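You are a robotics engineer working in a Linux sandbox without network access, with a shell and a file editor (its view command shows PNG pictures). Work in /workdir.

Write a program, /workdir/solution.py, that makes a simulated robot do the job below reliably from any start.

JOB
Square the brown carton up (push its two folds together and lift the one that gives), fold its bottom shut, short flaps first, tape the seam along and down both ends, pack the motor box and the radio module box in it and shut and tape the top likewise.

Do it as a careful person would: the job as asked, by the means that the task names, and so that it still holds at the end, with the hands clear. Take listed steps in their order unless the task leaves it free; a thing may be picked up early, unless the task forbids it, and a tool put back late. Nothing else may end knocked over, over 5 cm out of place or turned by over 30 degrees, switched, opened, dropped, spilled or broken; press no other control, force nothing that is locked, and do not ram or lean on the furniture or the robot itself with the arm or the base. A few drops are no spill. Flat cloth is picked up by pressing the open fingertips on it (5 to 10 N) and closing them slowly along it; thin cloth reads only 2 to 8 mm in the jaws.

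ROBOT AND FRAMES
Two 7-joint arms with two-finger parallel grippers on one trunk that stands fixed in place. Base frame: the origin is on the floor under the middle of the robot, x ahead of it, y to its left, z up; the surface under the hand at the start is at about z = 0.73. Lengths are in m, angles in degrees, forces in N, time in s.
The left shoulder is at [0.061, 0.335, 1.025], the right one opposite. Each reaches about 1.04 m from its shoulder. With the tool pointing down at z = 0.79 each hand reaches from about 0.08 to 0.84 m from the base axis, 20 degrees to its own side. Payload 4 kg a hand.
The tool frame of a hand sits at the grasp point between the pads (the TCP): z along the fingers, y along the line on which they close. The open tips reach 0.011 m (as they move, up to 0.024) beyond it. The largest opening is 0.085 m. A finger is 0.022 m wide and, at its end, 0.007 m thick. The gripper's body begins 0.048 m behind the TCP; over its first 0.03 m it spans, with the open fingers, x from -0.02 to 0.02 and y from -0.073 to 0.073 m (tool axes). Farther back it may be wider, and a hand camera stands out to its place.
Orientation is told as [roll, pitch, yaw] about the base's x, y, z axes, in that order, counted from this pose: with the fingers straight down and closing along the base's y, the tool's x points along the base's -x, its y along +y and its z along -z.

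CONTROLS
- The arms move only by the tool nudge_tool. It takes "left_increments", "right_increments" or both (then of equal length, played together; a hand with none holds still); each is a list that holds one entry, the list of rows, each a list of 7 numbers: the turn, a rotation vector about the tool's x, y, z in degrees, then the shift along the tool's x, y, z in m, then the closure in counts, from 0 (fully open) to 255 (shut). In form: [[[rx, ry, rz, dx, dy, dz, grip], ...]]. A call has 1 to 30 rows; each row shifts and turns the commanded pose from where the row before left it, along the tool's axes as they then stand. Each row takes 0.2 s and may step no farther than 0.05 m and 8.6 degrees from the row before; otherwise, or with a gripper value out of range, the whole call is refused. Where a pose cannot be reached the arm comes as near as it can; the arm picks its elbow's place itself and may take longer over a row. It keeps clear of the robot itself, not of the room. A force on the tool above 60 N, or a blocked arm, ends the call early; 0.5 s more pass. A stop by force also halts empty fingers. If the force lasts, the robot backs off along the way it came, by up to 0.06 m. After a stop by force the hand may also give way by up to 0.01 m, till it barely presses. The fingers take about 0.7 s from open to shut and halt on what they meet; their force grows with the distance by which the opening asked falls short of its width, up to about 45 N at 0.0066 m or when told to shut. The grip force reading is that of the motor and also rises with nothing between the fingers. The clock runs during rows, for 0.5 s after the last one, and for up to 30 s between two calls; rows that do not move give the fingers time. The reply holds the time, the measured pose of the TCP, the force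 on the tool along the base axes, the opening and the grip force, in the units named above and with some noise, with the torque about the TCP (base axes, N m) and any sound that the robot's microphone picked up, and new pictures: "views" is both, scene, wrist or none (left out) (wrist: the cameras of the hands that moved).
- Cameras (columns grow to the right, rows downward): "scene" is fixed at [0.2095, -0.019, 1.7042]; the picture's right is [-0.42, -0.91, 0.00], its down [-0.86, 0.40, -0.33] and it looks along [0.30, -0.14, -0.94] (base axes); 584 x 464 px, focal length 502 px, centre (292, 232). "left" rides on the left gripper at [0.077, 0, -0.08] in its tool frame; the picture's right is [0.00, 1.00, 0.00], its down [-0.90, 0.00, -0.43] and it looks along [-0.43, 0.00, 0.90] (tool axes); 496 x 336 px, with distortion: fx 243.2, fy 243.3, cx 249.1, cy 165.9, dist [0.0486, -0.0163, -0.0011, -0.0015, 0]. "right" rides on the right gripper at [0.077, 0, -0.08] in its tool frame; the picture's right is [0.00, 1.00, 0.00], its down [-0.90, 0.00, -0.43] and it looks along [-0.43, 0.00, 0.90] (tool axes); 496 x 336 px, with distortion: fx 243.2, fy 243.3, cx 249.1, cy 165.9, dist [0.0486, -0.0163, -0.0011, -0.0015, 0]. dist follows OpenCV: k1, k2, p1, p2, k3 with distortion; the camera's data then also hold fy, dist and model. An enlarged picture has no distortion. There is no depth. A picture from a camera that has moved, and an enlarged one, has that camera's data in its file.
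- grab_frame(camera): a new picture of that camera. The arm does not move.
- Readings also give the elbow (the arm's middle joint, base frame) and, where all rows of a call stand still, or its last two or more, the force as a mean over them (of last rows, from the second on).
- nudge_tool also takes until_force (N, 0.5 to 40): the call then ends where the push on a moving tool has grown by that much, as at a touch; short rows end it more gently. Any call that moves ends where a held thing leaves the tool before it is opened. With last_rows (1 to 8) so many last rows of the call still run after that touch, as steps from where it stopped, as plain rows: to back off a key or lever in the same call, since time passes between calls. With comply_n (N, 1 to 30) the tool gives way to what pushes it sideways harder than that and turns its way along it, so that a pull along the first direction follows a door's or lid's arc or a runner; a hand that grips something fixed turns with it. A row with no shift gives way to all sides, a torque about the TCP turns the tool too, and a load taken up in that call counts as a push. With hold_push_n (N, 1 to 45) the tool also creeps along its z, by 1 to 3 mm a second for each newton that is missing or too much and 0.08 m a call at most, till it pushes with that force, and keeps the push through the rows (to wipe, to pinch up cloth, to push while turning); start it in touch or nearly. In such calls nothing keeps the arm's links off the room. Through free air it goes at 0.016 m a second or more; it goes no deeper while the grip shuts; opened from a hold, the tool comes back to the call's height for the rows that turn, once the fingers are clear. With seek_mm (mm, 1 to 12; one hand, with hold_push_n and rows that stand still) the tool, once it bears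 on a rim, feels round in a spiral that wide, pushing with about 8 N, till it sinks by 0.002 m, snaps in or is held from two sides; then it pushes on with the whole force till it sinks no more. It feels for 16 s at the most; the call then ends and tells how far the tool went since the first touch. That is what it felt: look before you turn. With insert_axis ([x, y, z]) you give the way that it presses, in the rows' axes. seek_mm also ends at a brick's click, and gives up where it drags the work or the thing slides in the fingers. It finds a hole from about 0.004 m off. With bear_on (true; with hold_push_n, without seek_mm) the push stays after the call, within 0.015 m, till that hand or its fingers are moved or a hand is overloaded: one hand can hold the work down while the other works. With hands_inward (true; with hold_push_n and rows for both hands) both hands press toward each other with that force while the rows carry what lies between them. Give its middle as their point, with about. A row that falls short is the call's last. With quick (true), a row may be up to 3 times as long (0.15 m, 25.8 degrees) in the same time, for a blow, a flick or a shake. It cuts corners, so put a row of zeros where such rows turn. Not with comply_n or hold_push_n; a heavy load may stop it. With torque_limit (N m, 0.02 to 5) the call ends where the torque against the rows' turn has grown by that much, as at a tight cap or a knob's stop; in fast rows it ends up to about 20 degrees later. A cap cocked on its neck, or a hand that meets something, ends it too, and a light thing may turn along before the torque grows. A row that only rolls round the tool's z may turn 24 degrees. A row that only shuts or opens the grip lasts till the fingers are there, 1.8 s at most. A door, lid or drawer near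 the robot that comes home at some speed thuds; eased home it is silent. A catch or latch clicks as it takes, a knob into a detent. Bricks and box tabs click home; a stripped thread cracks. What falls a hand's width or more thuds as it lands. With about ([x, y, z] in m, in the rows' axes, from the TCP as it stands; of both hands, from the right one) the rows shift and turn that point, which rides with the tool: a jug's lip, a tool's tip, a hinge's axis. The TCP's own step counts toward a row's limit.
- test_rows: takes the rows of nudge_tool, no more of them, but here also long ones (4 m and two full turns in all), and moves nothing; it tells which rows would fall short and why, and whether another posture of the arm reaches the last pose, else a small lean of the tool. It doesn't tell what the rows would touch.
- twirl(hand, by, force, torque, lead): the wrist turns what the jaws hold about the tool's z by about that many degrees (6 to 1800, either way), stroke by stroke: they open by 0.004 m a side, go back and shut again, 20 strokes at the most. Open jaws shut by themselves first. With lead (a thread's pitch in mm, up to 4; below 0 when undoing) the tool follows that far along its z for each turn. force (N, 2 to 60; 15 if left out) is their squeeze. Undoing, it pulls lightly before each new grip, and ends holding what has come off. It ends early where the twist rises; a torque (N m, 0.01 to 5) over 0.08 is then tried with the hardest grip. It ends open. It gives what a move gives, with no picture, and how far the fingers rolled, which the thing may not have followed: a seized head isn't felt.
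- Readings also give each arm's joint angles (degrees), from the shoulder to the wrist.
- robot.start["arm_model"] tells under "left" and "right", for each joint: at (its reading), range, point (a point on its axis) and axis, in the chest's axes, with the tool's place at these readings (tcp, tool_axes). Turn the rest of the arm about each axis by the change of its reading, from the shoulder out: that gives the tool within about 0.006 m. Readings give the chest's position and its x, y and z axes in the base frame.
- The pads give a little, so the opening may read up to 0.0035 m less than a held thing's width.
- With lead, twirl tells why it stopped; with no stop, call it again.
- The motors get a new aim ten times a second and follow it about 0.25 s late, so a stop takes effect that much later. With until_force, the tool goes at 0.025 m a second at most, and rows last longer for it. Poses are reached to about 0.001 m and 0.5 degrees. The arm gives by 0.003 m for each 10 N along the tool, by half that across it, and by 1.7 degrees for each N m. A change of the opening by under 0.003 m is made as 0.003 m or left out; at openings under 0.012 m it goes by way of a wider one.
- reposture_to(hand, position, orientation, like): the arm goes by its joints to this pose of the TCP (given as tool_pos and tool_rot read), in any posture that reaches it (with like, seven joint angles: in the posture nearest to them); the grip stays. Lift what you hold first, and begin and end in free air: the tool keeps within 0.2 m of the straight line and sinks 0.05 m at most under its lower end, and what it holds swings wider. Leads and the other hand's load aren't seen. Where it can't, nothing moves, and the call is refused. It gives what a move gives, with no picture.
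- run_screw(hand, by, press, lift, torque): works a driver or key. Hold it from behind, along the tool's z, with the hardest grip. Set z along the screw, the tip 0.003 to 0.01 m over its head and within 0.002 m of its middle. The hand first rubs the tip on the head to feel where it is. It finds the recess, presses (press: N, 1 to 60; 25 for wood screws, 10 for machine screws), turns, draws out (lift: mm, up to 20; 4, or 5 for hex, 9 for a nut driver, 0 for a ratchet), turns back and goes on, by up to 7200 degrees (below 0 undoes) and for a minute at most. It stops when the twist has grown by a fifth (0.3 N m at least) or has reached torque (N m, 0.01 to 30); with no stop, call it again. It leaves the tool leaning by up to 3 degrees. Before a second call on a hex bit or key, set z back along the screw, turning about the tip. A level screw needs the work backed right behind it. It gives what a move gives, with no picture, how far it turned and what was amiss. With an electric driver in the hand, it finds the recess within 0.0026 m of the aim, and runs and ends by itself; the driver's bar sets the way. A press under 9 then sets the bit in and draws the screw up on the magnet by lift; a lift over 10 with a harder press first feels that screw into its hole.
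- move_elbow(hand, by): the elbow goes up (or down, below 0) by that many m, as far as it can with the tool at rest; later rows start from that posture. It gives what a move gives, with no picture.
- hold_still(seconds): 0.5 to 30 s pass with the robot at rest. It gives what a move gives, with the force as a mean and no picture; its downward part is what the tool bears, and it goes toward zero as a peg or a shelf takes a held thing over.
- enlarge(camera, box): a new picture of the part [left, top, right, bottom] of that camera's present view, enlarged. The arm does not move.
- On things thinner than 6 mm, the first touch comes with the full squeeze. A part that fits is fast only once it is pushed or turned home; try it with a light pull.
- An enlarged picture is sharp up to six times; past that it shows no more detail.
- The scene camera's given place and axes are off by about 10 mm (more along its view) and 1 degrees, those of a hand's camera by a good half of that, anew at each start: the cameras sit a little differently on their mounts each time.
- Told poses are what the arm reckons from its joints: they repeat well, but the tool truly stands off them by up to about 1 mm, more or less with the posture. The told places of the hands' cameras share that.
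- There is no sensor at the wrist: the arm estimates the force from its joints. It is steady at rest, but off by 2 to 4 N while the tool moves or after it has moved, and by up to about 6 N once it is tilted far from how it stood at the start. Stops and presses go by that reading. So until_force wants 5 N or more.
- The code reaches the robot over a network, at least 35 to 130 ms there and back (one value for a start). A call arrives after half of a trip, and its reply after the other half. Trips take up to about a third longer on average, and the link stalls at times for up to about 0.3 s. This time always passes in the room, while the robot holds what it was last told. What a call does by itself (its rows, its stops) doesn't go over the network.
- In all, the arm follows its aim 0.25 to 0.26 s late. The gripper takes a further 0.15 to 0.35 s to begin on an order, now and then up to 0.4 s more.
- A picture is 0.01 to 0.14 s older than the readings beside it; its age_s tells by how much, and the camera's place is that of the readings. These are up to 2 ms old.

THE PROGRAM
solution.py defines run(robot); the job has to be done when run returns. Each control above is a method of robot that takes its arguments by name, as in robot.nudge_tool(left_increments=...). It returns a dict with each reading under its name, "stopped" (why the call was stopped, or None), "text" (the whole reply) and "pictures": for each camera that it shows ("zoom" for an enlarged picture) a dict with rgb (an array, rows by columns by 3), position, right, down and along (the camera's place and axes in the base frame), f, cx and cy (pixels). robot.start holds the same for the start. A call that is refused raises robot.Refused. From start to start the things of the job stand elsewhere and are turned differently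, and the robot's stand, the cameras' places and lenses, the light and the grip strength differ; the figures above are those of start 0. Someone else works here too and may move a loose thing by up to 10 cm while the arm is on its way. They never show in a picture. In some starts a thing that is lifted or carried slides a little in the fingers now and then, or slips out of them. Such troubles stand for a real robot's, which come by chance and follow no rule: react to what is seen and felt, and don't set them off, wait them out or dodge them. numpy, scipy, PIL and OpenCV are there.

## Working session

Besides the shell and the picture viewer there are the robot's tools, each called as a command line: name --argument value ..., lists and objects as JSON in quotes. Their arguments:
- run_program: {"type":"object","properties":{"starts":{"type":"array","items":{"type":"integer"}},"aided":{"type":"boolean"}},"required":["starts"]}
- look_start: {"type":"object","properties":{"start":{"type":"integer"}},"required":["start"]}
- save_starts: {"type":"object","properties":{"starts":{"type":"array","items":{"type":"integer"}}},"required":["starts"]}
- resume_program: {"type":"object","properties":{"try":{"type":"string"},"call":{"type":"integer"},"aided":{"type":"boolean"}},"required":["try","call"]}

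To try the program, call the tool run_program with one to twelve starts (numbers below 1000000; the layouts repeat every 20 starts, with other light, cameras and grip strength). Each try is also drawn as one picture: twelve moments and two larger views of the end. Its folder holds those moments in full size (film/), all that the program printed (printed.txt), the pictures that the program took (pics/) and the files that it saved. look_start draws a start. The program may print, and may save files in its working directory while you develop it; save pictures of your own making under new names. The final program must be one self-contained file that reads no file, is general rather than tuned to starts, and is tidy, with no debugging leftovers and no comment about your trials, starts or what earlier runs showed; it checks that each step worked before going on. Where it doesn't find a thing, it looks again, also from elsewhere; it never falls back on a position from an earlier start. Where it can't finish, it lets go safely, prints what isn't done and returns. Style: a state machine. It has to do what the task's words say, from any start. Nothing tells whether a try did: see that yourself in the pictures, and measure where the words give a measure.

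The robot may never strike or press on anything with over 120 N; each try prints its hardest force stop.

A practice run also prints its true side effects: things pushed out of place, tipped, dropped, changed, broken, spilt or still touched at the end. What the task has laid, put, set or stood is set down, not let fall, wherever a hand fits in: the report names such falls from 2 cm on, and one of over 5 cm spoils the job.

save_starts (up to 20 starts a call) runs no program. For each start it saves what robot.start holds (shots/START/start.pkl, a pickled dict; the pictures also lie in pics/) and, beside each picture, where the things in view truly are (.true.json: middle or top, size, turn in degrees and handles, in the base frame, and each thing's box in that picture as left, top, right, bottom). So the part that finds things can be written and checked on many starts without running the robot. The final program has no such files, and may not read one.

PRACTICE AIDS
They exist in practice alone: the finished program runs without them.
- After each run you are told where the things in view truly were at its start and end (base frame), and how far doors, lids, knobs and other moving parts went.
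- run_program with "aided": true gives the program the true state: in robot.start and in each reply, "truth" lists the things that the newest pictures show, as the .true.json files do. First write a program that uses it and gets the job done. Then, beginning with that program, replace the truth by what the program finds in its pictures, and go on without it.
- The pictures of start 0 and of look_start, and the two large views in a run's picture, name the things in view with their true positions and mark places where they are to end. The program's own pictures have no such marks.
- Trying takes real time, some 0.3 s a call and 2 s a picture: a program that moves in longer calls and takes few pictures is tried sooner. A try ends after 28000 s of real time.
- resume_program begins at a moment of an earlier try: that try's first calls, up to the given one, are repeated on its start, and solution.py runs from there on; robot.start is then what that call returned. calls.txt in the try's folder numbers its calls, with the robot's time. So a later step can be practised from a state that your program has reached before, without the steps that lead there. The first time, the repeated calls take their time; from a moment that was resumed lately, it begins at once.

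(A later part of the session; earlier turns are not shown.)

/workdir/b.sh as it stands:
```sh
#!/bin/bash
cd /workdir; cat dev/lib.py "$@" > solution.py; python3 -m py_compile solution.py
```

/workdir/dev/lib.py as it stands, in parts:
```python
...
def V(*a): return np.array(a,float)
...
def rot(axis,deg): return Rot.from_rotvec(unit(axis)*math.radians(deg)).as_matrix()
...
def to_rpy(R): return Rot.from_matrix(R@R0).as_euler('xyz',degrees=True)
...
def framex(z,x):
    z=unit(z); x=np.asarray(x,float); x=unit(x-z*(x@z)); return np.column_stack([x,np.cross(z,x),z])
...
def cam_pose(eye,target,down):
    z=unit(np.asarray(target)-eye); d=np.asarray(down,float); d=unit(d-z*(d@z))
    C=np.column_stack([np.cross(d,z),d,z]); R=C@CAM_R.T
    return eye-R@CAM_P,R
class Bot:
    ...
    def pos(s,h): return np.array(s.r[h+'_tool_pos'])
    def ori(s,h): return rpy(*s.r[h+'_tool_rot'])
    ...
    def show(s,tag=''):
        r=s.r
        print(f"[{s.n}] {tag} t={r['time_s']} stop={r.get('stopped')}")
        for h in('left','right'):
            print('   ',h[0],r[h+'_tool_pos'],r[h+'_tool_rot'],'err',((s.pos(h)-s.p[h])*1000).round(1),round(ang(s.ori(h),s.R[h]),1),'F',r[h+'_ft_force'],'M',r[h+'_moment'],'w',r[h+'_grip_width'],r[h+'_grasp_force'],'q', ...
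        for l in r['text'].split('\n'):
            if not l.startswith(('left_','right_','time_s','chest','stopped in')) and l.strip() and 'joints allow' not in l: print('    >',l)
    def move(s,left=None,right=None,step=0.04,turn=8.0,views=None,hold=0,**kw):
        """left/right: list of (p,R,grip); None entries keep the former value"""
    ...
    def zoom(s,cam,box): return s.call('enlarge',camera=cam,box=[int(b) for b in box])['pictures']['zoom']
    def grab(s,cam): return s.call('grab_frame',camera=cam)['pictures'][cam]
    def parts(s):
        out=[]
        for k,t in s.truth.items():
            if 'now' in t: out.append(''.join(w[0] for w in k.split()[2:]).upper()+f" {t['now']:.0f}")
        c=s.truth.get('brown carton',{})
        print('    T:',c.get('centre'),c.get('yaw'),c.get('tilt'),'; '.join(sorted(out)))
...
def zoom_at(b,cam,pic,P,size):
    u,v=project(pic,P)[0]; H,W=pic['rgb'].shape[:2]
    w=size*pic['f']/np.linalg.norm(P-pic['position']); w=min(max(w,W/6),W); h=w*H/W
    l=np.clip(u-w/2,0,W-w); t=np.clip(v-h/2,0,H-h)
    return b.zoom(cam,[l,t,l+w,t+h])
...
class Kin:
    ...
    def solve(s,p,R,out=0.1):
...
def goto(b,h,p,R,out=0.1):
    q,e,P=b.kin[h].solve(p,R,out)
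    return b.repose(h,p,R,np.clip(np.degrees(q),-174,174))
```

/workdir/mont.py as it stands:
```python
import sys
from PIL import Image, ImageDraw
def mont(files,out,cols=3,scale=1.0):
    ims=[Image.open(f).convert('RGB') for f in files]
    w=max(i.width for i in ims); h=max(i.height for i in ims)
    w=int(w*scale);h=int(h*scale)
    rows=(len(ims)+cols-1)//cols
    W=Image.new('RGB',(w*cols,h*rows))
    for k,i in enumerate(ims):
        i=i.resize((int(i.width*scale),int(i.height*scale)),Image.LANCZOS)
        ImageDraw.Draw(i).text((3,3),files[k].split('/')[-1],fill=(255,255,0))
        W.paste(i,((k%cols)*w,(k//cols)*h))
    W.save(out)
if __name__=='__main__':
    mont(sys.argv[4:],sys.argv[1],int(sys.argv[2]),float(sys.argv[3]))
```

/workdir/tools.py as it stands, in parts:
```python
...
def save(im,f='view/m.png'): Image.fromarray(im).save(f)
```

```bash
cd /workdir; cat runs/008_start0/printed.txt | cut -c1-170 | head -26
```

```text
[1] a=0 t=37.8 stop=None
    l [0.4213, -0.0933, 0.753] [0.1, 0.1, -88.1] err [0.1 1.8 0. ] 0.2 F [-1.7, 4.4, 1.0] M [-0.15, -0.08, -0.14] w 0.0485 0.3 q [44, 52, -8, 82, 9, 46, -148]
    r [0.434, -0.4548, 0.7539] [0.1, 0.1, 91.8] err [ 0.3 -2.   0.9] 0.2 F [0.0, -2.7, -0.7] M [-0.15, -0.08, 0.08] w 0.0485 0.3 q [-33, 41, -21, 116, 31, 27, -99]
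    T: [0.425, -0.204, 0.732] -88.0 0 BBF 0; BTF 0; BW 178; FBF 0; FTF 0; LBF 0; LTF 0; LW 2; RBF -0; RTF -0; RW 2
[2] a=4 t=40.5 stop=None
    l [0.4227, -0.0925, 0.7605] [-0.1, 2.0, -88.3] err [ 1.  15.8 -5.7] 2.0 F [-2.2, 22.6, 0.0] M [0.18, -0.14, -0.45] w 0.0485 0.5 q [45, 52, -7, 79, 9, 49, -148]
    r [0.4337, -0.4531, 0.7543] [0.0, 1.1, 91.5] err [  0.5 -13.2   1.3] 1.2 F [1.4, -20.9, -0.6] M [-0.4, 0.14, 0.3] w 0.0485 0.5 q [-31, 41, -20, 116, 32, 27, -101]
    T: [0.426, -0.203, 0.735] -88.0 2 BBF 0; BTF 0; BW 176; FBF 0; FTF 0; LBF 0; LTF 0; LW 4; RBF -0; RTF -0; RW 4
[3] a=10 t=42.9 stop=None
    l [0.4221, -0.0952, 0.7826] [0.0, 1.2, -88.1] err [ 0.6  9.3 -3.1] 1.2 F [-2.2, 16.5, 1.5] M [-0.06, -0.25, -0.33] w 0.0485 0.4 q [45, 50, -8, 79, 8, 51, -148]
    r [0.4338, -0.4537, 0.7539] [0.0, 0.6, 91.6] err [ 0.4 -7.8  0.9] 0.7 F [1.6, -14.3, -0.9] M [-0.17, 0.13, 0.2] w 0.0485 0.5 q [-32, 41, -20, 116, 31, 27, -100]
    T: [0.426, -0.204, 0.747] -88.0 9 BBF 0; BTF 0; BW 169; FBF 0; FTF 0; LBF 0; LTF 0; LW 11; RBF -0; RTF -0; RW 11
[4] a=20 t=45.2 stop=None
    l [0.4226, -0.1024, 0.816] [0.0, 0.8, -88.1] err [ 1.   5.5 -1.4] 0.8 F [-1.6, 10.5, 0.8] M [0.16, -0.12, -0.3] w 0.0485 0.3 q [45, 48, -8, 77, 8, 55, -147]
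    r [0.4344, -0.4566, 0.7531] [0.0, 0.4, 91.6] err [ 0.8 -5.8  0.1] 0.6 F [1.0, -10.3, -0.4] M [-0.12, 0.16, 0.1] w 0.0485 0.4 q [-33, 41, -20, 116, 31, 27, -99]
    T: [0.426, -0.209, 0.768] -88.0 16 BBF 0; BTF 0; BW 166; FBF 0; FTF 0; LBF 0; LTF 0; LW 14; RBF -0; RTF -0; RW 14
[5] a=40 t=48.4 stop=None
    l [0.4239, -0.1357, 0.8756] [0.1, 0.5, -88.2] err [1.1 4.9 2. ] 0.5 F [-2.2, 10.6, 5.2] M [-0.08, 0.05, -0.35] w 0.0485 0.2 q [47, 47, -9, 67, 8, 66, -149]
    r [0.4341, -0.4573, 0.7531] [0.1, 0.3, 91.6] err [ 0.4 -5.5  0.1] 0.5 F [1.0, -9.8, -0.7] M [-0.08, 0.07, 0.14] w 0.0485 0.1 q [-33, 41, -21, 116, 31, 27, -99]
    T: [0.427, -0.225, 0.793] -88.0 38 BBF 0; BTF 0; BW 140; FBF 0; FTF 0; LBF 0; LTF 0; LW 40; RBF -0; RTF 0; RW 40
[6] a=60 t=51.7 stop=None
    l [0.4257, -0.189, 0.9236] [0.1, -0.1, -88.1] err [1.1 3.  9.4] 0.2 F [-4.2, 12.1, 13.6] M [-0.19, 0.04, -0.25] w 0.0488 3.3 q [51, 51, -9, 49, 7, 79, -150]
    r [0.434, -0.4581, 0.7535] [0.0, 0.4, 91.6] err [ 0.3 -5.3  0.5] 0.6 F [1.2, -10.3, -0.8] M [-0.08, 0.07, 0.12] w 0.0485 0.0 q [-33, 41, -20, 116, 31, 27, -99]
    T: [0.428, -0.251, 0.818] -89.0 59 BBF 0; BTF 0; BW 119; FBF 0; FTF 0; LBF 0; LTF 0; LW 61; RBF 0; RTF 0; RW 61
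[7] a=90 t=55.0 stop=None
    l [0.4272, -0.2676, 0.9514] [0.3, -1.0, -87.8] err [-0.8 21.8 10.4] 1.1 F [-0.3, 3.8, 14.6] M [-0.17, 0.22, 0.06] w 0.0492 4.0 q [58, 69, -6, 3, 6, 105, -150]
```

View /workdir/runs/008_start0/film.png

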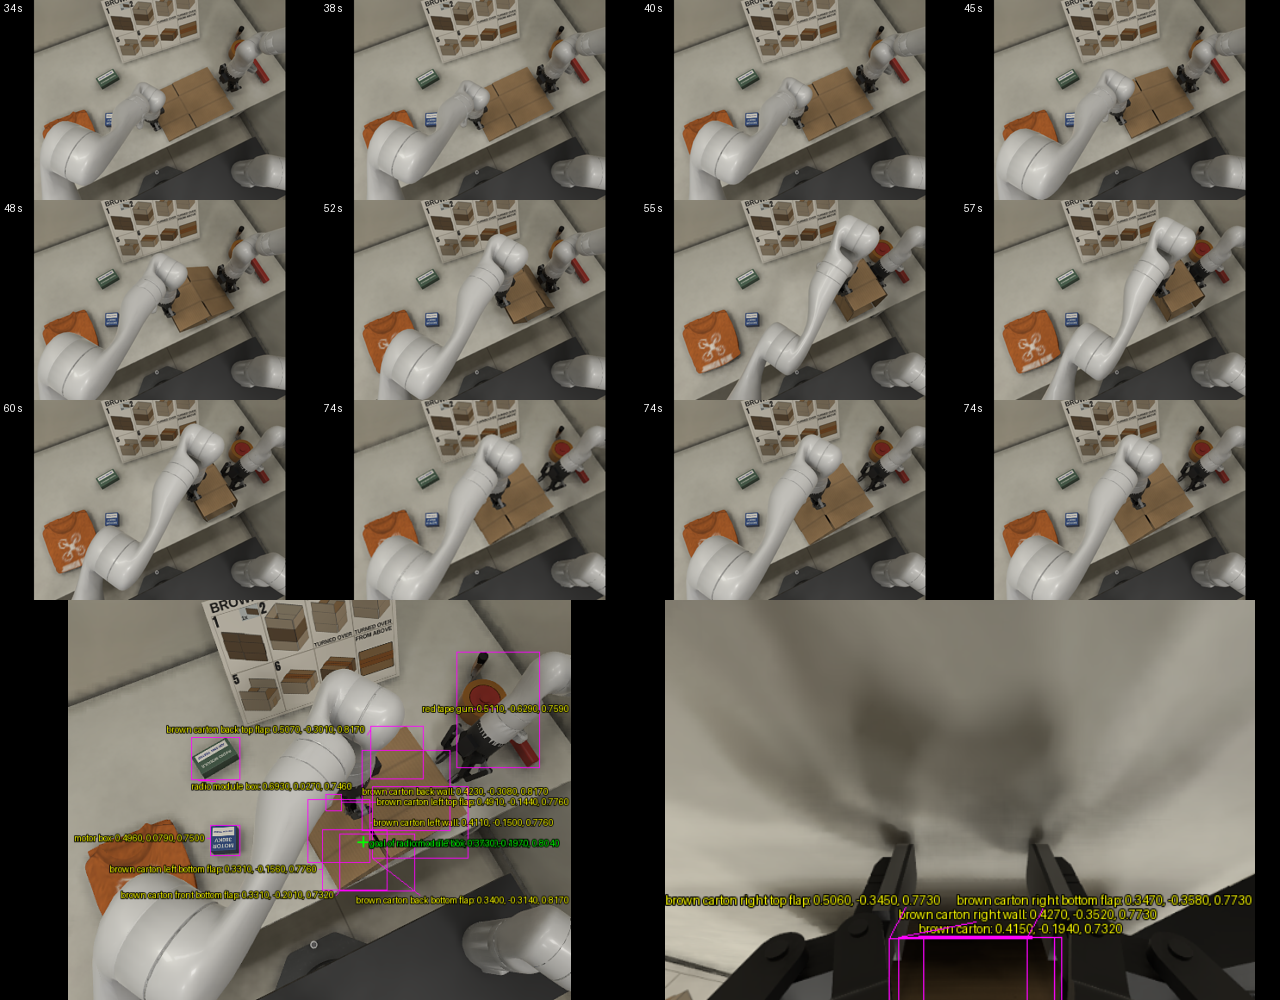

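```bash
cd /workdir; cat > dev/gun.py <<'EOF'
ROLLER=V(0.1415,-0.0505,0); RR_=0.012
def gun_R(u,phi):
    """gun axes when the handle points phi degrees up from the travel direction u"""
    hd=u*math.cos(math.radians(phi))+Z*math.sin(math.radians(phi)); gz=np.cross(Z,u)
    return np.column_stack([-hd,np.cross(gz,-hd),gz])
GRIP_P=V(-0.047,-0.017,0.0); GRIP_R=framex(-Z,-X)
def gun_tool(roller,u,phi):
    G=gun_R(u,phi); return roller+G@(GRIP_P-ROLLER),G@GRIP_R
def gun_in_hand(b):
    print('    gun',{k:v for k,v in b.truth['red tape gun'].items() if k not in('name','box')})
EOF
cat > dev/e3.py <<'EOF'
def run(robot):
    b=Bot(robot)
    g=b.truth['red tape gun']; c=V(*g['centre']); G=rot(Z,g['yaw'])
    p=c+G@GRIP_P; R=G@GRIP_R
    b.move(left=(V(0.45,0.1,1.0),))
    goto(b,'right',p+0.2*Z,R,0.0); b.show()
    b.move(right=(p+0.03*Z,R,100)); b.move(right=(p,R,100),step=0.01,views='wrist'); b.show()
    b.move(right=(p,R,255),hold=3,views='wrist'); b.show()
    b.move(right=(p+0.1*Z,R,255),step=0.01,hold=3,views='both'); b.show(); gun_in_hand(b)
    u=rot(Z,2)@-X
    q,Q=gun_tool(V(0.5,-0.2,0.80),u,70)
    b.move(right=(V(0.45,-0.4,1.0),rot(Z,0)@R),step=0.02,turn=5); b.show()
    print(to_rpy(Q),np.degrees(b.kin['right'].solve(q,Q)[0]))
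    b.move(right=(q,Q),step=0.02,turn=5,views='both',hold=2); b.show(); gun_in_hand(b)
EOF
./b.sh dev/gun.py dev/e3.py
```

```text
(no output)
```

run_program --starts '[0]' --aided true

```text
start 0: the program ran to its end; ended at 33 s after 8 calls; force stops 0; side effects: tape gun is still touched; picture: runs/009_start0/film.png
truly, at the start (base frame, m): brown carton middle [0.425, -0.204, 0.732], turned -88.0 degrees; motor box middle [0.496, 0.079, 0.75], turned 68.0 degrees; brown carton inside top [0.383, -0.205, 0.803], turned -88.0 degrees; radio module box middle [0.693, 0.027, 0.746], turned 99.0 degrees; brown carton back wall middle [0.429, -0.344, 0.741], turned to 178.0 degrees (shut 90.0, open 0.0); brown carton back top flap middle [0.513, -0.342, 0.741], turned to 0.0 degrees (shut 90.0, open 0.0); brown carton front top flap middle [0.509, -0.202, 0.732], turned to 0.0 degrees (shut 90.0, open 0.0); brown carton back bottom flap middle [0.345, -0.346, 0.741], turned to 0.0 degrees (shut 90.0, open 0.0); brown carton left wall middle [0.424, -0.174, 0.738], turned to 2.0 degrees (shut 90.0, open 0.0); brown carton left top flap middle [0.504, -0.172, 0.738], turned to 0.0 degrees (shut 90.0, open 0.0); folded orange t-shirt middle [0.49, 0.268, 0.761], turned -89.0 degrees; brown carton front bottom flap middle [0.341, -0.206, 0.732], turned to 0.0 degrees (shut 90.0, open 0.0); brown carton left bottom flap middle [0.345, -0.176, 0.738], turned to 0.0 degrees (shut 90.0, open 0.0); carton leaflet middle [0.827, -0.284, 0.863], turned -94.0 degrees; red tape gun middle [0.511, -0.629, 0.759], turned 0.0 degrees
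truly, at the end (base frame, m): brown carton middle [0.425, -0.204, 0.732], turned -88.0 degrees; motor box middle [0.496, 0.079, 0.75], turned 68.0 degrees; brown carton inside top [0.383, -0.205, 0.803], turned -88.0 degrees; radio module box middle [0.693, 0.027, 0.746], turned 99.0 degrees; red tape gun middle [0.5, -0.201, 0.951], turned 2.0 degrees; brown carton left top flap middle [0.504, -0.172, 0.738], turned to 0.0 degrees (shut 90.0, open 0.0); brown carton left wall middle [0.424, -0.174, 0.738], turned to 2.0 degrees (shut 90.0, open 0.0); brown carton front top flap middle [0.509, -0.202, 0.732], turned to 0.0 degrees (shut 90.0, open 0.0); brown carton left bottom flap middle [0.345, -0.176, 0.738], turned to 0.0 degrees (shut 90.0, open 0.0); brown carton front bottom flap middle [0.341, -0.206, 0.732], turned to 0.0 degrees (shut 90.0, open 0.0); brown carton back top flap middle [0.513, -0.342, 0.741], turned to 0.0 degrees (shut 90.0, open 0.0); brown carton back wall middle [0.429, -0.344, 0.741], turned to 178.0 degrees (shut 90.0, open 0.0); folded orange t-shirt middle [0.49, 0.268, 0.761], turned -89.0 degrees; brown carton back bottom flap middle [0.345, -0.346, 0.741], turned to 0.0 degrees (shut 90.0, open 0.0); folded orange t-shirt middle [0.493, 0.272, 0.74], turned -91.0 degrees; carton leaflet middle [0.827, -0.284, 0.863], turned -94.0 degrees
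truly, parts that move: brown carton back wall turns from 90 (shut) to 0 (open) degrees: 178 at the start, 178 to 178 on the way, 178 at the end; brown carton back top flap turns from 90 (shut) to 0 (open) degrees: 0 at the start, 0 to 0 on the way, 0 at the end; brown carton front top flap turns from 90 (shut) to 0 (open) degrees: 0 at the start, 0 to 0 on the way, 0 at the end; brown carton back bottom flap turns from 90 (shut) to 0 (open) degrees: 0 at the start, 0 to 0 on the way, 0 at the end; brown carton left wall turns from 90 (shut) to 0 (open) degrees: 2 at the start, 2 to 2 on the way, 2 at the end; brown carton left top flap turns from 90 (shut) to 0 (open) degrees: 0 at the start, 0 to 0 on the way, 0 at the end; brown carton front bottom flap turns from 90 (shut) to 0 (open) degrees: 0 at the start, 0 to 0 on the way, 0 at the end; brown carton left bottom flap turns from 90 (shut) to 0 (open) degrees: 0 at the start, 0 to 0 on the way, 0 at the end
[2]  t=15.7 stop=None
    l [0.4502, 0.1001, 1.0] [0.0, 0.0, 0.0] err [0.2 0.1 0. ] 0.0 F [0.0, 0.9, -1.3] M [-0.14, -0.13, -0.05] w 0.0851 0.1 q [9, 25, -31, 86, 13, 71, 137]
    r [0.4639, -0.6461, 0.9592] [-0.2, -0.1, 0.0] err [0. 0. 0.] 0.0 F [-0.3, 0.2, -0.3] M [-0.03, 0.17, 0.19] w 0.0851 0.2 q [-36, 31, 3, 80, -1, 68, -140]
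[4]  t=18.6 stop=None
    l [0.4502, 0.1001, 1.0] [0.0, 0.0, 0.0] err [0.2 0.1 0. ] 0.0 F [0.0, 0.6, -1.4] M [-0.13, -0.13, -0.03] w 0.0851 0.2 q [9, 25, -31, 86, 13, 71, 137]
    r [0.4638, -0.6448, 0.7591] [0.0, 0.2, 0.0] err [-0.2  1.2  0.1] 0.2 F [-0.4, 0.6, 1.4] M [-0.13, -0.1, -0.02] w 0.0525 0.0 q [-36, 47, 3, 92, -3, 40, -139]
[5]  t=20.6 stop=None
    l [0.4502, 0.1001, 1.0] [0.0, 0.0, 0.0] err [0.2 0.1 0. ] 0.0 F [-0.1, 0.7, -1.3] M [-0.14, -0.14, -0.03] w 0.0851 0.1 q [9, 25, -31, 86, 13, 71, 137]
    r [0.4635, -0.6449, 0.7589] [0.0, 0.3, 0.0] err [-0.5  1.1 -0.1] 0.3 F [-0.4, 0.2, 4.8] M [0.32, 0.33, 0.03] w 0.0221 45.0 q [-36, 47, 3, 92, -3, 40, -139]
[6]  t=23.9 stop=None
    l [0.4503, 0.1001, 1.0] [0.0, 0.0, 0.0] err [0.3 0.1 0. ] 0.0 F [0.0, 0.7, -1.4] M [-0.14, -0.13, -0.02] w 0.0851 0.1 q [9, 25, -31, 86, 13, 71, 137]
    r [0.4635, -0.6454, 0.8585] [0.2, 0.2, 0.1] err [-0.5  0.6 -0.5] 0.3 F [-0.1, 0.1, -3.6] M [-0.11, 0.27, 0.01] w 0.0221 45.0 q [-36, 38, 3, 88, -2, 53, -139]
    gun {'centre': [0.511, -0.628, 0.859], 'size': [0.307, 0.125, 0.058], 'yaw': -1.0, 'tilt': 0, 'foot_top_z': [0.829, 0.889], 'handles': [[0.417, -0.645, 0.859]]}
[7]  t=27.6 stop=None
    l [0.4503, 0.1, 1.0] [0.0, 0.0, 0.0] err [0.3 0.  0. ] 0.0 F [0.2, 0.6, -1.5] M [-0.1, -0.13, -0.02] w 0.0851 0.1 q [9, 25, -31, 86, 13, 71, 137]
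    r [0.4505, -0.4, 1.0012] [0.2, 0.1, 0.1] err [0.5 0.  1.2] 0.2 F [-0.1, -0.3, -3.9] M [0.04, 0.17, -0.1] w 0.0221 44.6 q [-10, 14, 0, 97, 0, 67, -169]
[90. 70.  2.] [-34.6597  54.6643 -16.9167 104.346  -60.2581  88.4686 174.1349]
[8]  t=33.0 stop=None
    l [0.4503, 0.1, 1.0] [0.0, 0.0, 0.0] err [0.3 0.  0. ] 0.0 F [0.1, 0.7, -1.1] M [-0.12, -0.06, -0.11] w 0.0851 0.1 q [9, 25, -31, 86, 13, 71, 137]
    r [0.4681, -0.2016, 0.9896] [91.1, 70.0, 2.9] err [ 1.1 -0.4  1. ] 0.4 F [1.0, -0.2, -4.3] M [0.16, -0.3, 0.35] w 0.0221 44.9 q [-10, 54, 20, 105, -72, 113, -175]
    gun {'centre': [0.5, -0.201, 0.951], 'size': [0.307, 0.125, 0.058], 'yaw': 2.0, 'tilt': 90, 'foot_top_z': [0.785, 1.117], 'handles': [[0.453, -0.203, 1.033]]}
```

```bash
cd /workdir; sed -i 's/GRIP_R=framex(-Z,-X)/GRIP_R=framex(-Z,X)/' dev/gun.py
cat > dev/e3.py <<'EOF'
def run(robot):
    b=Bot(robot)
    g=b.truth['red tape gun']; c=V(*g['centre']); G=rot(Z,g['yaw'])
    p=c+G@GRIP_P; R=G@GRIP_R
    goto(b,'left',*cam_pose(V(0.45,0.1,0.87),V(0.45,-0.2,0.78),-Z)); b.show()
    goto(b,'right',p+0.2*Z,R,0.0); b.show()
    b.move(right=(p+0.03*Z,R,100)); b.move(right=(p,R,100),step=0.01); b.show()
    b.move(right=(p,R,255),hold=3,views='wrist'); b.show()
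    b.move(right=(p+0.1*Z,R,255),step=0.01); b.show()
    u=rot(Z,2)@-X
    q,Q=gun_tool(V(0.52,-0.2,0.78),u,70)
    b.move(right=(V(0.45,-0.4,1.0),rot(Z,0)@R),step=0.02,turn=5); b.show()
    b.move(right=(q,Q),step=0.02,turn=5,views='both',hold=2); b.show(); gun_in_hand(b)
    def look():
        G=b.ori('right')@GRIP_R.T; ro=b.pos('right')+G@(ROLLER-GRIP_P); print('    roller',ro)
        zoom_at(b,'left',b.grab('left'),ro+0.01*Z,0.2); gun_in_hand(b); b.parts()
    b.move(right=(q-0.05*Z,Q),step=0.004,until_force=6); b.show('touch'); look()
    b.move(right=(b.p['right']-0.003*Z,),hold=3); b.show('press')
    for k in range(3):
        b.move(right=(b.p['right']+0.04*u,),step=0.005); b.show('drag'); look()
EOF
./b.sh dev/gun.py dev/e3.py
```

```text
(no output)
```

run_program --starts '[0]' --aided true

```text
start 0: the program crashed; ended at 0 s after 1 calls; force stops 0; side effects: none; picture: runs/010_start0/film.png
truly, at the start (base frame, m): brown carton middle [0.425, -0.204, 0.732], turned -88.0 degrees; motor box middle [0.496, 0.079, 0.75], turned 68.0 degrees; brown carton inside top [0.383, -0.205, 0.803], turned -88.0 degrees; radio module box middle [0.693, 0.027, 0.746], turned 99.0 degrees; brown carton back wall middle [0.429, -0.344, 0.741], turned to 178.0 degrees (shut 90.0, open 0.0); brown carton back top flap middle [0.513, -0.342, 0.741], turned to 0.0 degrees (shut 90.0, open 0.0); brown carton front top flap middle [0.509, -0.202, 0.732], turned to 0.0 degrees (shut 90.0, open 0.0); brown carton back bottom flap middle [0.345, -0.346, 0.741], turned to 0.0 degrees (shut 90.0, open 0.0); brown carton left wall middle [0.424, -0.174, 0.738], turned to 2.0 degrees (shut 90.0, open 0.0); brown carton left top flap middle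 [0.504, -0.172, 0.738], turned to 0.0 degrees (shut 90.0, open 0.0); folded orange t-shirt middle [0.49, 0.268, 0.761], turned -89.0 degrees; brown carton front bottom flap middle [0.341, -0.206, 0.732], turned to 0.0 degrees (shut 90.0, open 0.0); brown carton left bottom flap middle [0.345, -0.176, 0.738], turned to 0.0 degrees (shut 90.0, open 0.0); carton leaflet middle [0.827, -0.284, 0.863], turned -94.0 degrees; red tape gun middle [0.511, -0.629, 0.759], turned 0.0 degrees
truly, at the end (base frame, m): brown carton middle [0.425, -0.204, 0.732], turned -88.0 degrees; motor box middle [0.496, 0.079, 0.75], turned 68.0 degrees; brown carton inside top [0.383, -0.205, 0.803], turned -88.0 degrees; radio module box middle [0.693, 0.027, 0.746], turned 99.0 degrees; brown carton back wall middle [0.429, -0.344, 0.741], turned to 178.0 degrees (shut 90.0, open 0.0); brown carton back top flap middle [0.513, -0.342, 0.741], turned to 0.0 degrees (shut 90.0, open 0.0); brown carton front top flap middle [0.509, -0.202, 0.732], turned to 0.0 degrees (shut 90.0, open 0.0); brown carton back bottom flap middle [0.345, -0.346, 0.741], turned to 0.0 degrees (shut 90.0, open 0.0); brown carton left wall middle [0.424, -0.174, 0.738], turned to 2.0 degrees (shut 90.0, open 0.0); brown carton left top flap middle [0.504, -0.172, 0.738], turned to 0.0 degrees (shut 90.0, open 0.0); folded orange t-shirt middle [0.49, 0.268, 0.761], turned -89.0 degrees; brown carton front bottom flap middle [0.341, -0.206, 0.732], turned to 0.0 degrees (shut 90.0, open 0.0); brown carton left bottom flap middle [0.345, -0.176, 0.738], turned to 0.0 degrees (shut 90.0, open 0.0); carton leaflet middle [0.827, -0.284, 0.863], turned -94.0 degrees; red tape gun middle [0.511, -0.629, 0.759], turned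 0.0 degrees
truly, parts that move: brown carton back wall turns from 90 (shut) to 0 (open) degrees: 178 at the start, 178 to 178 on the way, 178 at the end; brown carton back top flap turns from 90 (shut) to 0 (open) degrees: 0 at the start, 0 to 0 on the way, 0 at the end; brown carton front top flap turns from 90 (shut) to 0 (open) degrees: 0 at the start, 0 to 0 on the way, 0 at the end; brown carton back bottom flap turns from 90 (shut) to 0 (open) degrees: 0 at the start, 0 to 0 on the way, 0 at the end; brown carton left wall turns from 90 (shut) to 0 (open) degrees: 2 at the start, 2 to 2 on the way, 2 at the end; brown carton left top flap turns from 90 (shut) to 0 (open) degrees: 0 at the start, 0 to 0 on the way, 0 at the end; brown carton front bottom flap turns from 90 (shut) to 0 (open) degrees: 0 at the start, 0 to 0 on the way, 0 at the end; brown carton left bottom flap turns from 90 (shut) to 0 (open) degrees: 0 at the start, 0 to 0 on the way, 0 at the end
Traceback (most recent call last):
  File "solution.py", line 175, in run
    goto(b,'left',*cam_pose(V(0.45,0.1,0.87),V(0.45,-0.2,0.78),-Z)); b.show()
    ~~~~^^^^^^^^^^^^^^^^^^^^^^^^^^^^^^^^^^^^^^^^^^^^^^^^^^^^^^^^^^^
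  File "solution.py", line 160, in goto
    return b.repose(h,p,R,np.clip(np.degrees(q),-174,174))
           ~~~~~~~~^^^^^^^^^^^^^^^^^^^^^^^^^^^^^^^^^^^^^^^
  File "solution.py", line 88, in repose
    r=s.call('reposture_to',hand=h,position=[float(x) for x in p],orientation=[float(x) for x in to_rpy(R)],**kw)
  File "solution.py", line 44, in call
    return s.take(getattr(s.robot,name)(**kw))
                  ~~~~~~~~~~~~~~~~~~~~~^^^^^^
Refused: it found no way there; nothing moved
```

```bash
cd /workdir; sed -i "s/goto(b,'left',\*cam_pose(V(0.45,0.1,0.87),V(0.45,-0.2,0.78),-Z))/goto(b,'left',*cam_pose(V(0.45,0.08,0.87),V(0.45,-0.2,0.76),Z))/" dev/e3.py; ./b.sh dev/gun.py dev/e3.py
```

```text
(no output)
```

run_program --starts '[0]' --aided true

```text
start 0: the program ran to its end; ended at 46 s after 21 calls; force stops 0; side effects: tape gun is still touched; picture: runs/011_start0/film.png
truly, at the start (base frame, m): brown carton middle [0.425, -0.204, 0.732], turned -88.0 degrees; motor box middle [0.496, 0.079, 0.75], turned 68.0 degrees; brown carton inside top [0.383, -0.205, 0.803], turned -88.0 degrees; radio module box middle [0.693, 0.027, 0.746], turned 99.0 degrees; brown carton back wall middle [0.429, -0.344, 0.741], turned to 178.0 degrees (shut 90.0, open 0.0); brown carton back top flap middle [0.513, -0.342, 0.741], turned to 0.0 degrees (shut 90.0, open 0.0); brown carton front top flap middle [0.509, -0.202, 0.732], turned to 0.0 degrees (shut 90.0, open 0.0); brown carton back bottom flap middle [0.345, -0.346, 0.741], turned to 0.0 degrees (shut 90.0, open 0.0); brown carton left wall middle [0.424, -0.174, 0.738], turned to 2.0 degrees (shut 90.0, open 0.0); brown carton left top flap middle [0.504, -0.172, 0.738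], turned to 0.0 degrees (shut 90.0, open 0.0); folded orange t-shirt middle [0.49, 0.268, 0.761], turned -89.0 degrees; brown carton front bottom flap middle [0.341, -0.206, 0.732], turned to 0.0 degrees (shut 90.0, open 0.0); brown carton left bottom flap middle [0.345, -0.176, 0.738], turned to 0.0 degrees (shut 90.0, open 0.0); carton leaflet middle [0.827, -0.284, 0.863], turned -94.0 degrees; red tape gun middle [0.511, -0.629, 0.759], turned 0.0 degrees
truly, at the end (base frame, m): brown carton middle [0.425, -0.204, 0.732], turned -88.0 degrees; motor box middle [0.496, 0.079, 0.75], turned 68.0 degrees; brown carton inside top [0.383, -0.205, 0.803], turned -88.0 degrees; radio module box middle [0.693, 0.027, 0.746], turned 99.0 degrees; red tape gun middle [0.4, -0.204, 0.903], turned 1.0 degrees; brown carton left wall middle [0.424, -0.174, 0.738], turned to 2.0 degrees (shut 90.0, open 0.0); brown carton left top flap middle [0.504, -0.172, 0.738], turned to 0.3 degrees (shut 90.0, open 0.0); brown carton left bottom flap middle [0.345, -0.176, 0.738], turned to 0.0 degrees (shut 90.0, open 0.0); brown carton front bottom flap middle [0.341, -0.206, 0.732], turned to 0.0 degrees (shut 90.0, open 0.0); brown carton front top flap middle [0.509, -0.202, 0.732], turned to 0.0 degrees (shut 90.0, open 0.0); brown carton back bottom flap middle [0.345, -0.346, 0.74], turned to 0.0 degrees (shut 90.0, open 0.0); brown carton back wall middle [0.429, -0.344, 0.74], turned to 178.0 degrees (shut 90.0, open 0.0); brown carton back top flap middle [0.513, -0.342, 0.74], turned to 0.0 degrees (shut 90.0, open 0.0); folded orange t-shirt middle [0.49, 0.268, 0.761], turned -89.0 degrees; carton leaflet middle [0.827, -0.284, 0.863], turned -94.0 degrees
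truly, parts that move: brown carton back wall turns from 90 (shut) to 0 (open) degrees: 178 at the start, 178 to 178 on the way, 178 at the end; brown carton back top flap turns from 90 (shut) to 0 (open) degrees: 0 at the start, 0 to 0 on the way, 0 at the end; brown carton front top flap turns from 90 (shut) to 0 (open) degrees: 0 at the start, 0 to 0 on the way, 0 at the end; brown carton back bottom flap turns from 90 (shut) to 0 (open) degrees: 0 at the start, 0 to 0 on the way, 0 at the end; brown carton left wall turns from 90 (shut) to 0 (open) degrees: 2 at the start, 2 to 2 on the way, 2 at the end; brown carton left top flap turns from 90 (shut) to 0 (open) degrees: 0 at the start, 0 to 0.5 on the way, 0.3 at the end; brown carton front bottom flap turns from 90 (shut) to 0 (open) degrees: 0 at the start, 0 to 0 on the way, 0 at the end; brown carton left bottom flap turns from 90 (shut) to 0 (open) degrees: 0 at the start, 0 to 0 on the way, 0 at the end
, 0.058], 'yaw': 1.0, 'tilt': 90, 'foot_top_z': [0.737, 1.069], 'handles': [[0.471, -0.201, 0.985]]}
    T: [0.425, -0.204, 0.732] -88.0 0 BBF 0; BTF 0; BW 178; FBF 0; FTF -0; LBF 0; LTF 0; LW 2
[12] press t=38.8 stop=None
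    l [0.45, -0.031, 0.864] [-0.2, -42.8, -90.0] err [-0.1  0.1 -0.1] 0.0 F [-0.9, 0.7, 0.4] M [0.18, -0.15, -0.08] w 0.0851 0.2 q [6, 39, -21, 110, -62, 29, -55]
    r [0.486, -0.2008, 0.9408] [-89.5, -69.6, -178.4] err [-0.3  0.4  2.7] 0.2 F [-0.3, 1.6, 2.5] M [0.1, -0.07, 0.07] w 0.0221 45.0 q [-28, 60, -9, 99, -62, 91, -1]
[13] drag t=41.0 stop=None
    l [0.4501, -0.031, 0.864] [-0.2, -42.8, -90.0] err [ 0.   0.1 -0.1] 0.0 F [-0.8, 0.7, 0.5] M [0.2, -0.16, -0.07] w 0.0851 0.1 q [6, 39, -21, 110, -62, 29, -55]
    r [0.4466, -0.2019, 0.9409] [-89.3, -69.2, -178.5] err [0.3 0.7 2.8] 0.6 F [1.9, 0.0, 3.7] M [0.23, -0.44, 0.11] w 0.0221 44.5 q [-30, 58, -8, 106, -60, 90, 4]
    roller [ 0.4822 -0.2014  0.7528]
    gun {'centre': [0.479, -0.201, 0.903], 'size': [0.307, 0.125, 0.058], 'yaw': 0.0, 'tilt': 89, 'foot_top_z': [0.737, 1.069], 'handles': [[0.43, -0.202, 0.984]]}
    T: [0.425, -0.204, 0.732] -88.0 0 BBF 0; BTF 0; BW 178; FBF 0; FTF 0; LBF 0; LTF 0; LW 2
[16] drag t=43.5 stop=None
    l [0.45, -0.031, 0.864] [-0.2, -42.8, -90.0] err [-0.1  0.1 -0.1] 0.0 F [-0.9, 0.7, 0.5] M [0.2, -0.16, -0.07] w 0.0851 0.1 q [6, 39, -21, 110, -62, 29, -55]
    r [0.407, -0.204, 0.9412] [-89.6, -69.2, -178.2] err [ 0.7 -0.   3.1] 0.6 F [2.1, 1.2, 2.2] M [0.49, -0.42, 0.23] w 0.0221 44.6 q [-33, 57, -8, 113, -58, 88, 9]
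    roller [ 0.4426 -0.2031  0.7531]
    gun {'centre': [0.44, -0.203, 0.903], 'size': [0.307, 0.125, 0.058], 'yaw': 1.0, 'tilt': 90, 'foot_top_z': [0.737, 1.069], 'handles': [[0.391, -0.204, 0.985]]}
    T: [0.425, -0.204, 0.732] -88.0 0 BBF 0; BTF 0; BW 178; FBF 0; FTF 0; LBF 0; LTF 0; LW 2
[19] drag t=46.1 stop=None
    l [0.4501, -0.031, 0.864] [-0.2, -42.8, -90.0] err [ 0.   0.1 -0.1] 0.0 F [-0.9, 0.7, 0.5] M [0.2, -0.15, -0.07] w 0.0851 0.0 q [6, 39, -21, 110, -62, 29, -55]
    r [0.367, -0.2056, 0.9413] [-89.6, -69.2, -178.2] err [ 0.6 -0.2  3.2] 0.6 F [3.0, 1.7, 3.5] M [0.34, -0.55, 0.42] w 0.0221 44.5 q [-35, 57, -7, 120, -55, 86, 15]
    roller [ 0.4026 -0.2047  0.7532]
    gun {'centre': [0.4, -0.204, 0.903], 'size': [0.307, 0.125, 0.058], 'yaw': 1.0, 'tilt': 90, 'foot_top_z': [0.737, 1.069], 'handles': [[0.351, -0.205, 0.985]]}
    T: [0.425, -0.204, 0.732] -88.0 0 BBF 0; BTF 0; BW 178; FBF 0; FTF 0; LBF 0; LTF 0; LW 2
```

```bash
cd /workdir; python3 mont.py view/m.png 3 1 $(ls runs/011_start0/pics/*.png | grep -v scene | tail -11 | head -3)  $(ls runs/011_start0/pics/*zoom.png | tail -3); cat runs/011_start0/calls.txt | tail -3
```

```text
19 46.1 s nudge_tool
20 46.2 s grab_frame
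21 46.4 s enlarge
```

View /workdir/view/m.png

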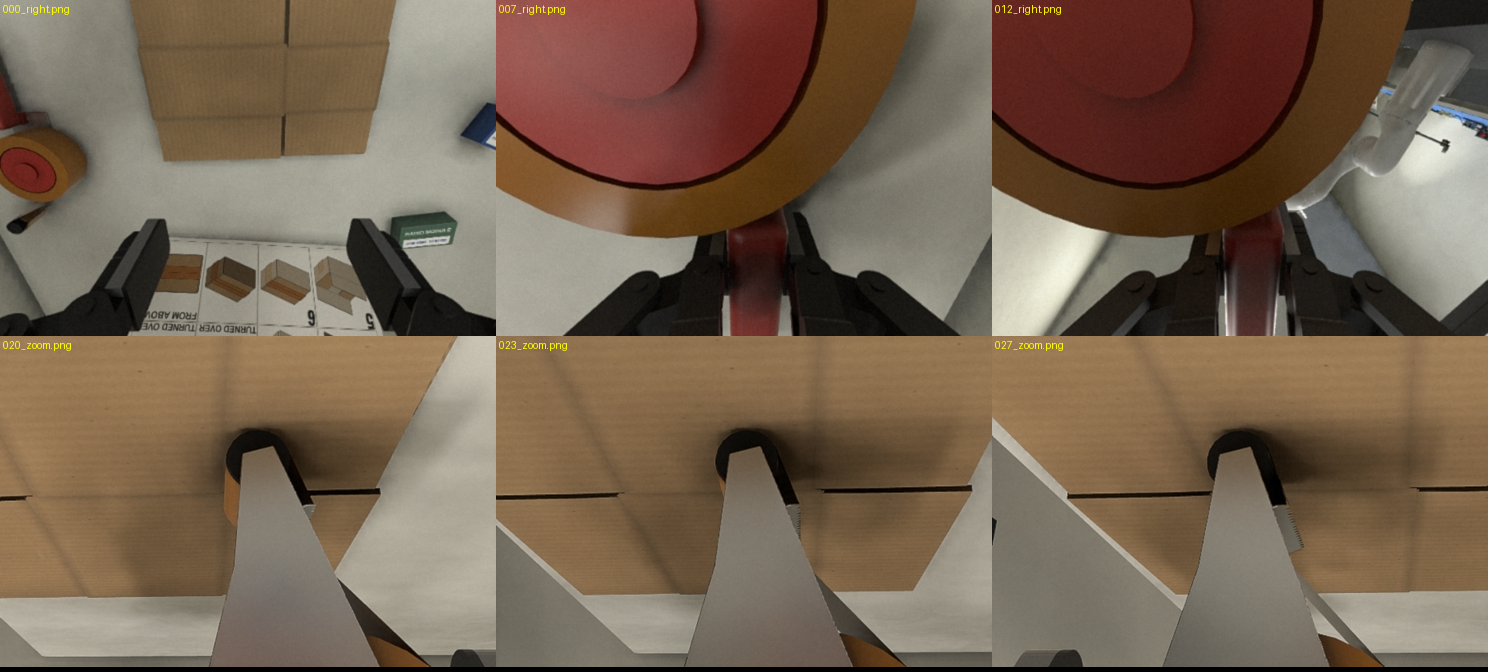

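```bash
cd /workdir; ls runs/011_start0/pics/*.png; python3 -c "
from PIL import Image
import glob
fs=sorted(glob.glob('runs/011_start0/pics/*left.png'))[1:]+sorted(glob.glob('runs/011_start0/pics/*zoom.png'))[:1]
W=Image.new('RGB',(744*2,504*3))
for k,f in enumerate(fs[-6:]): W.paste(Image.open(f).rotate(180).resize((744,504),Image.LANCZOS),((k%2)*744,(k//2)*504))
W.save('view/m.png')"; head -30 runs/011_start0/printed.txt | cut -c1-180
```

```text
runs/011_start0/pics/000_left.png
runs/011_start0/pics/000_right.png
runs/011_start0/pics/000_scene.png
runs/011_start0/pics/007_right.png
runs/011_start0/pics/012_right.png
runs/011_start0/pics/012_scene.png
runs/011_start0/pics/014_left.png
runs/011_start0/pics/015_zoom.png
runs/011_start0/pics/019_left.png
runs/011_start0/pics/020_zoom.png
runs/011_start0/pics/022_left.png
runs/011_start0/pics/023_zoom.png
runs/011_start0/pics/026_left.png
runs/011_start0/pics/027_zoom.png
[1]  t=10.5 stop=None
    l [0.4501, -0.0311, 0.8641] [-0.2, -42.8, -90.0] err [0. 0. 0.] 0.0 F [-1.2, 0.4, -0.4] M [0.0, -0.18, -0.02] w 0.0851 0.1 q [6, 39, -21, 110, -62, 29, -55]
    r [0.4592, -0.2907, 1.032] [0.0, 0.0, 0.0] err [0.  0.1 0.1] 0.0 F [0.6, 0.1, 0.5] M [0.0, 0.08, 0.0] w 0.0851 0.1 q [-43, 38, -85, 91, 38, 86, 135]
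[2]  t=16.2 stop=None
    l [0.4501, -0.0311, 0.864] [-0.2, -42.8, -90.0] err [ 0.   0.  -0.1] 0.0 F [-1.1, 0.1, 0.0] M [0.12, -0.14, -0.07] w 0.0851 0.1 q [6, 39, -21, 110, -62, 29, -55]
    r [0.4644, -0.646, 0.9591] [-0.1, 0.1, 179.9] err [0. 0. 0.] 0.0 F [-1.3, 1.8, -0.1] M [-0.33, -0.23, 0.14] w 0.0851 0.2 q [-37, 31, 0, 79, 0, 68, 38]
[4]  t=20.6 stop=None
    l [0.4501, -0.0311, 0.864] [-0.2, -42.8, -90.0] err [ 0.   0.  -0.1] 0.0 F [-1.1, 0.5, 0.3] M [0.15, -0.11, -0.06] w 0.0851 0.0 q [6, 39, -21, 110, -62, 29, -55]
    r [0.463, -0.6468, 0.7592] [-0.1, 0.1, 180.0] err [-1.  -0.8  0.2] 0.1 F [-1.2, 0.8, 0.8] M [-0.03, -0.21, 0.33] w 0.0525 0.1 q [-38, 47, 0, 92, 0, 40, 38]
[5]  t=22.6 stop=None
    l [0.4501, -0.0311, 0.864] [-0.2, -42.8, -90.0] err [ 0.   0.  -0.1] 0.0 F [-1.1, 0.5, 0.2] M [0.15, -0.11, -0.06] w 0.0851 0.1 q [6, 39, -21, 110, -62, 29, -55]
    r [0.463, -0.6463, 0.7593] [0.2, -0.3, -180.0] err [-1.  -0.3  0.3] 0.4 F [-1.2, 0.8, 0.4] M [-0.16, 0.2, 0.26] w 0.0221 44.9 q [-37, 47, 0, 92, 0, 40, 38]
[6]  t=25.2 stop=None
    l [0.4501, -0.0311, 0.8639] [-0.2, -42.8, -90.0] err [ 0.   0.  -0.2] 0.0 F [-1.0, 0.5, 0.2] M [0.15, -0.11, -0.07] w 0.0851 0.1 q [6, 39, -21, 110, -62, 29, -55]
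    r [0.4638, -0.6463, 0.859] [0.2, -0.3, -180.0] err [-0.2 -0.3  0. ] 0.4 F [-0.6, 0.4, -4.5] M [-0.15, 0.1, -0.2] w 0.0221 45.2 q [-37, 38, 0, 88, 0, 53, 38]
[7]  t=29.0 stop=None
    l [0.4501, -0.0311, 0.8639] [-0.2, -42.8, -90.0] err [ 0.   0.  -0.2] 0.0 F [-1.1, 0.6, 0.2] M [0.14, -0.11, -0.06] w 0.0851 0.0 q [6, 39, -21, 110, -62, 29, -55]
    r [0.4496, -0.4, 1.0001] [0.1, -0.1, -179.9] err [-0.4  0.   0.1] 0.2 F [-0.5, -0.5, -5.6] M [-0.08, 0.12, 0.15] w 0.0221 44.8 q [-13, 14, -3, 98, 1, 67, 9]
[8]  t=34.5 stop=None
    l [0.4501, -0.031, 0.8639] [-0.2, -42.8, -90.0] err [ 0.   0.1 -0.2] 0.0 F [-0.9, 0.7, 0.3] M [0.18, -0.11, -0.09] w 0.0851 0.1 q [6, 39, -21, 110, -62, 29, -55]
    r [0.4864, -0.2009, 0.9677] [-89.8, -69.9, -178.2] err [-0.6  0.3 -0.9] 0.1 F [-0.4, -0.8, -3.9] M [0.12, -0.21, -0.21] w 0.0221 44.2 q [-28, 57, -9, 100, -63, 92, -3]
    gun {'centre': [0.519, -0.2, 0.929], 'size': [0.307, 0.125, 0.058], 'yaw': 2.0, 'tilt': 90, 'foot_top_z': [0.764, 1.095], 'handles': [[0.471, -0.201, 1.011]]}
[9] touch t=37.0 stop=stopped in row 9 (right hand): the force on the tool changed by as much as was asked; the commanded pose now lies on the row's line, as far along as the tool 
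    l [0.4501, -0.031, 0.864] [-0.2, -42.8, -90.0] err [ 0.   0.1 -0.1] 0.0 F [-1.0, 0.7, 0.4] M [0.2, -0.16, -0.06] w 0.0851 0.0 q [6, 39, -21, 110, -62, 29, -55]
    r [0.4863, -0.2012, 0.9411] [-89.8, -69.8, -178.2] err [0. 0. 0.] 0.0 F [0.1, 1.5, -2.1] M [0.19, -0.08, 0.02] w 0.0221 45.4 q [-28, 60, -9, 99, -62, 91, -1]
    roller [ 0.5199 -0.2003  0.7526]
    gun {'centre': [0.519, -0.2, 0.903], 'size': [0.307, 0.125, 0.058], 'yaw': 1.0, 'tilt': 90, 'foot_top_z': [0.737, 1.069], 'handles': [[0.471, -0.201, 0.985]]}
    T: [0.425, -0.204, 0.732] -88.0 0 BBF 0; BTF 0; BW 178; FBF 0; FTF -0; LBF 0; LTF 0; LW 2
[12] press t=38.8 stop=None
    l [0.45, -0.031, 0.864] [-0.2, -42.8, -90.0] err [-0.1  0.1 -0.1] 0.0 F [-0.9, 0.7, 0.4] M [0.18, -0.15, -0.08] w 0.0851 0.2 q [6, 39, -21, 110, -62, 29, -55]
```

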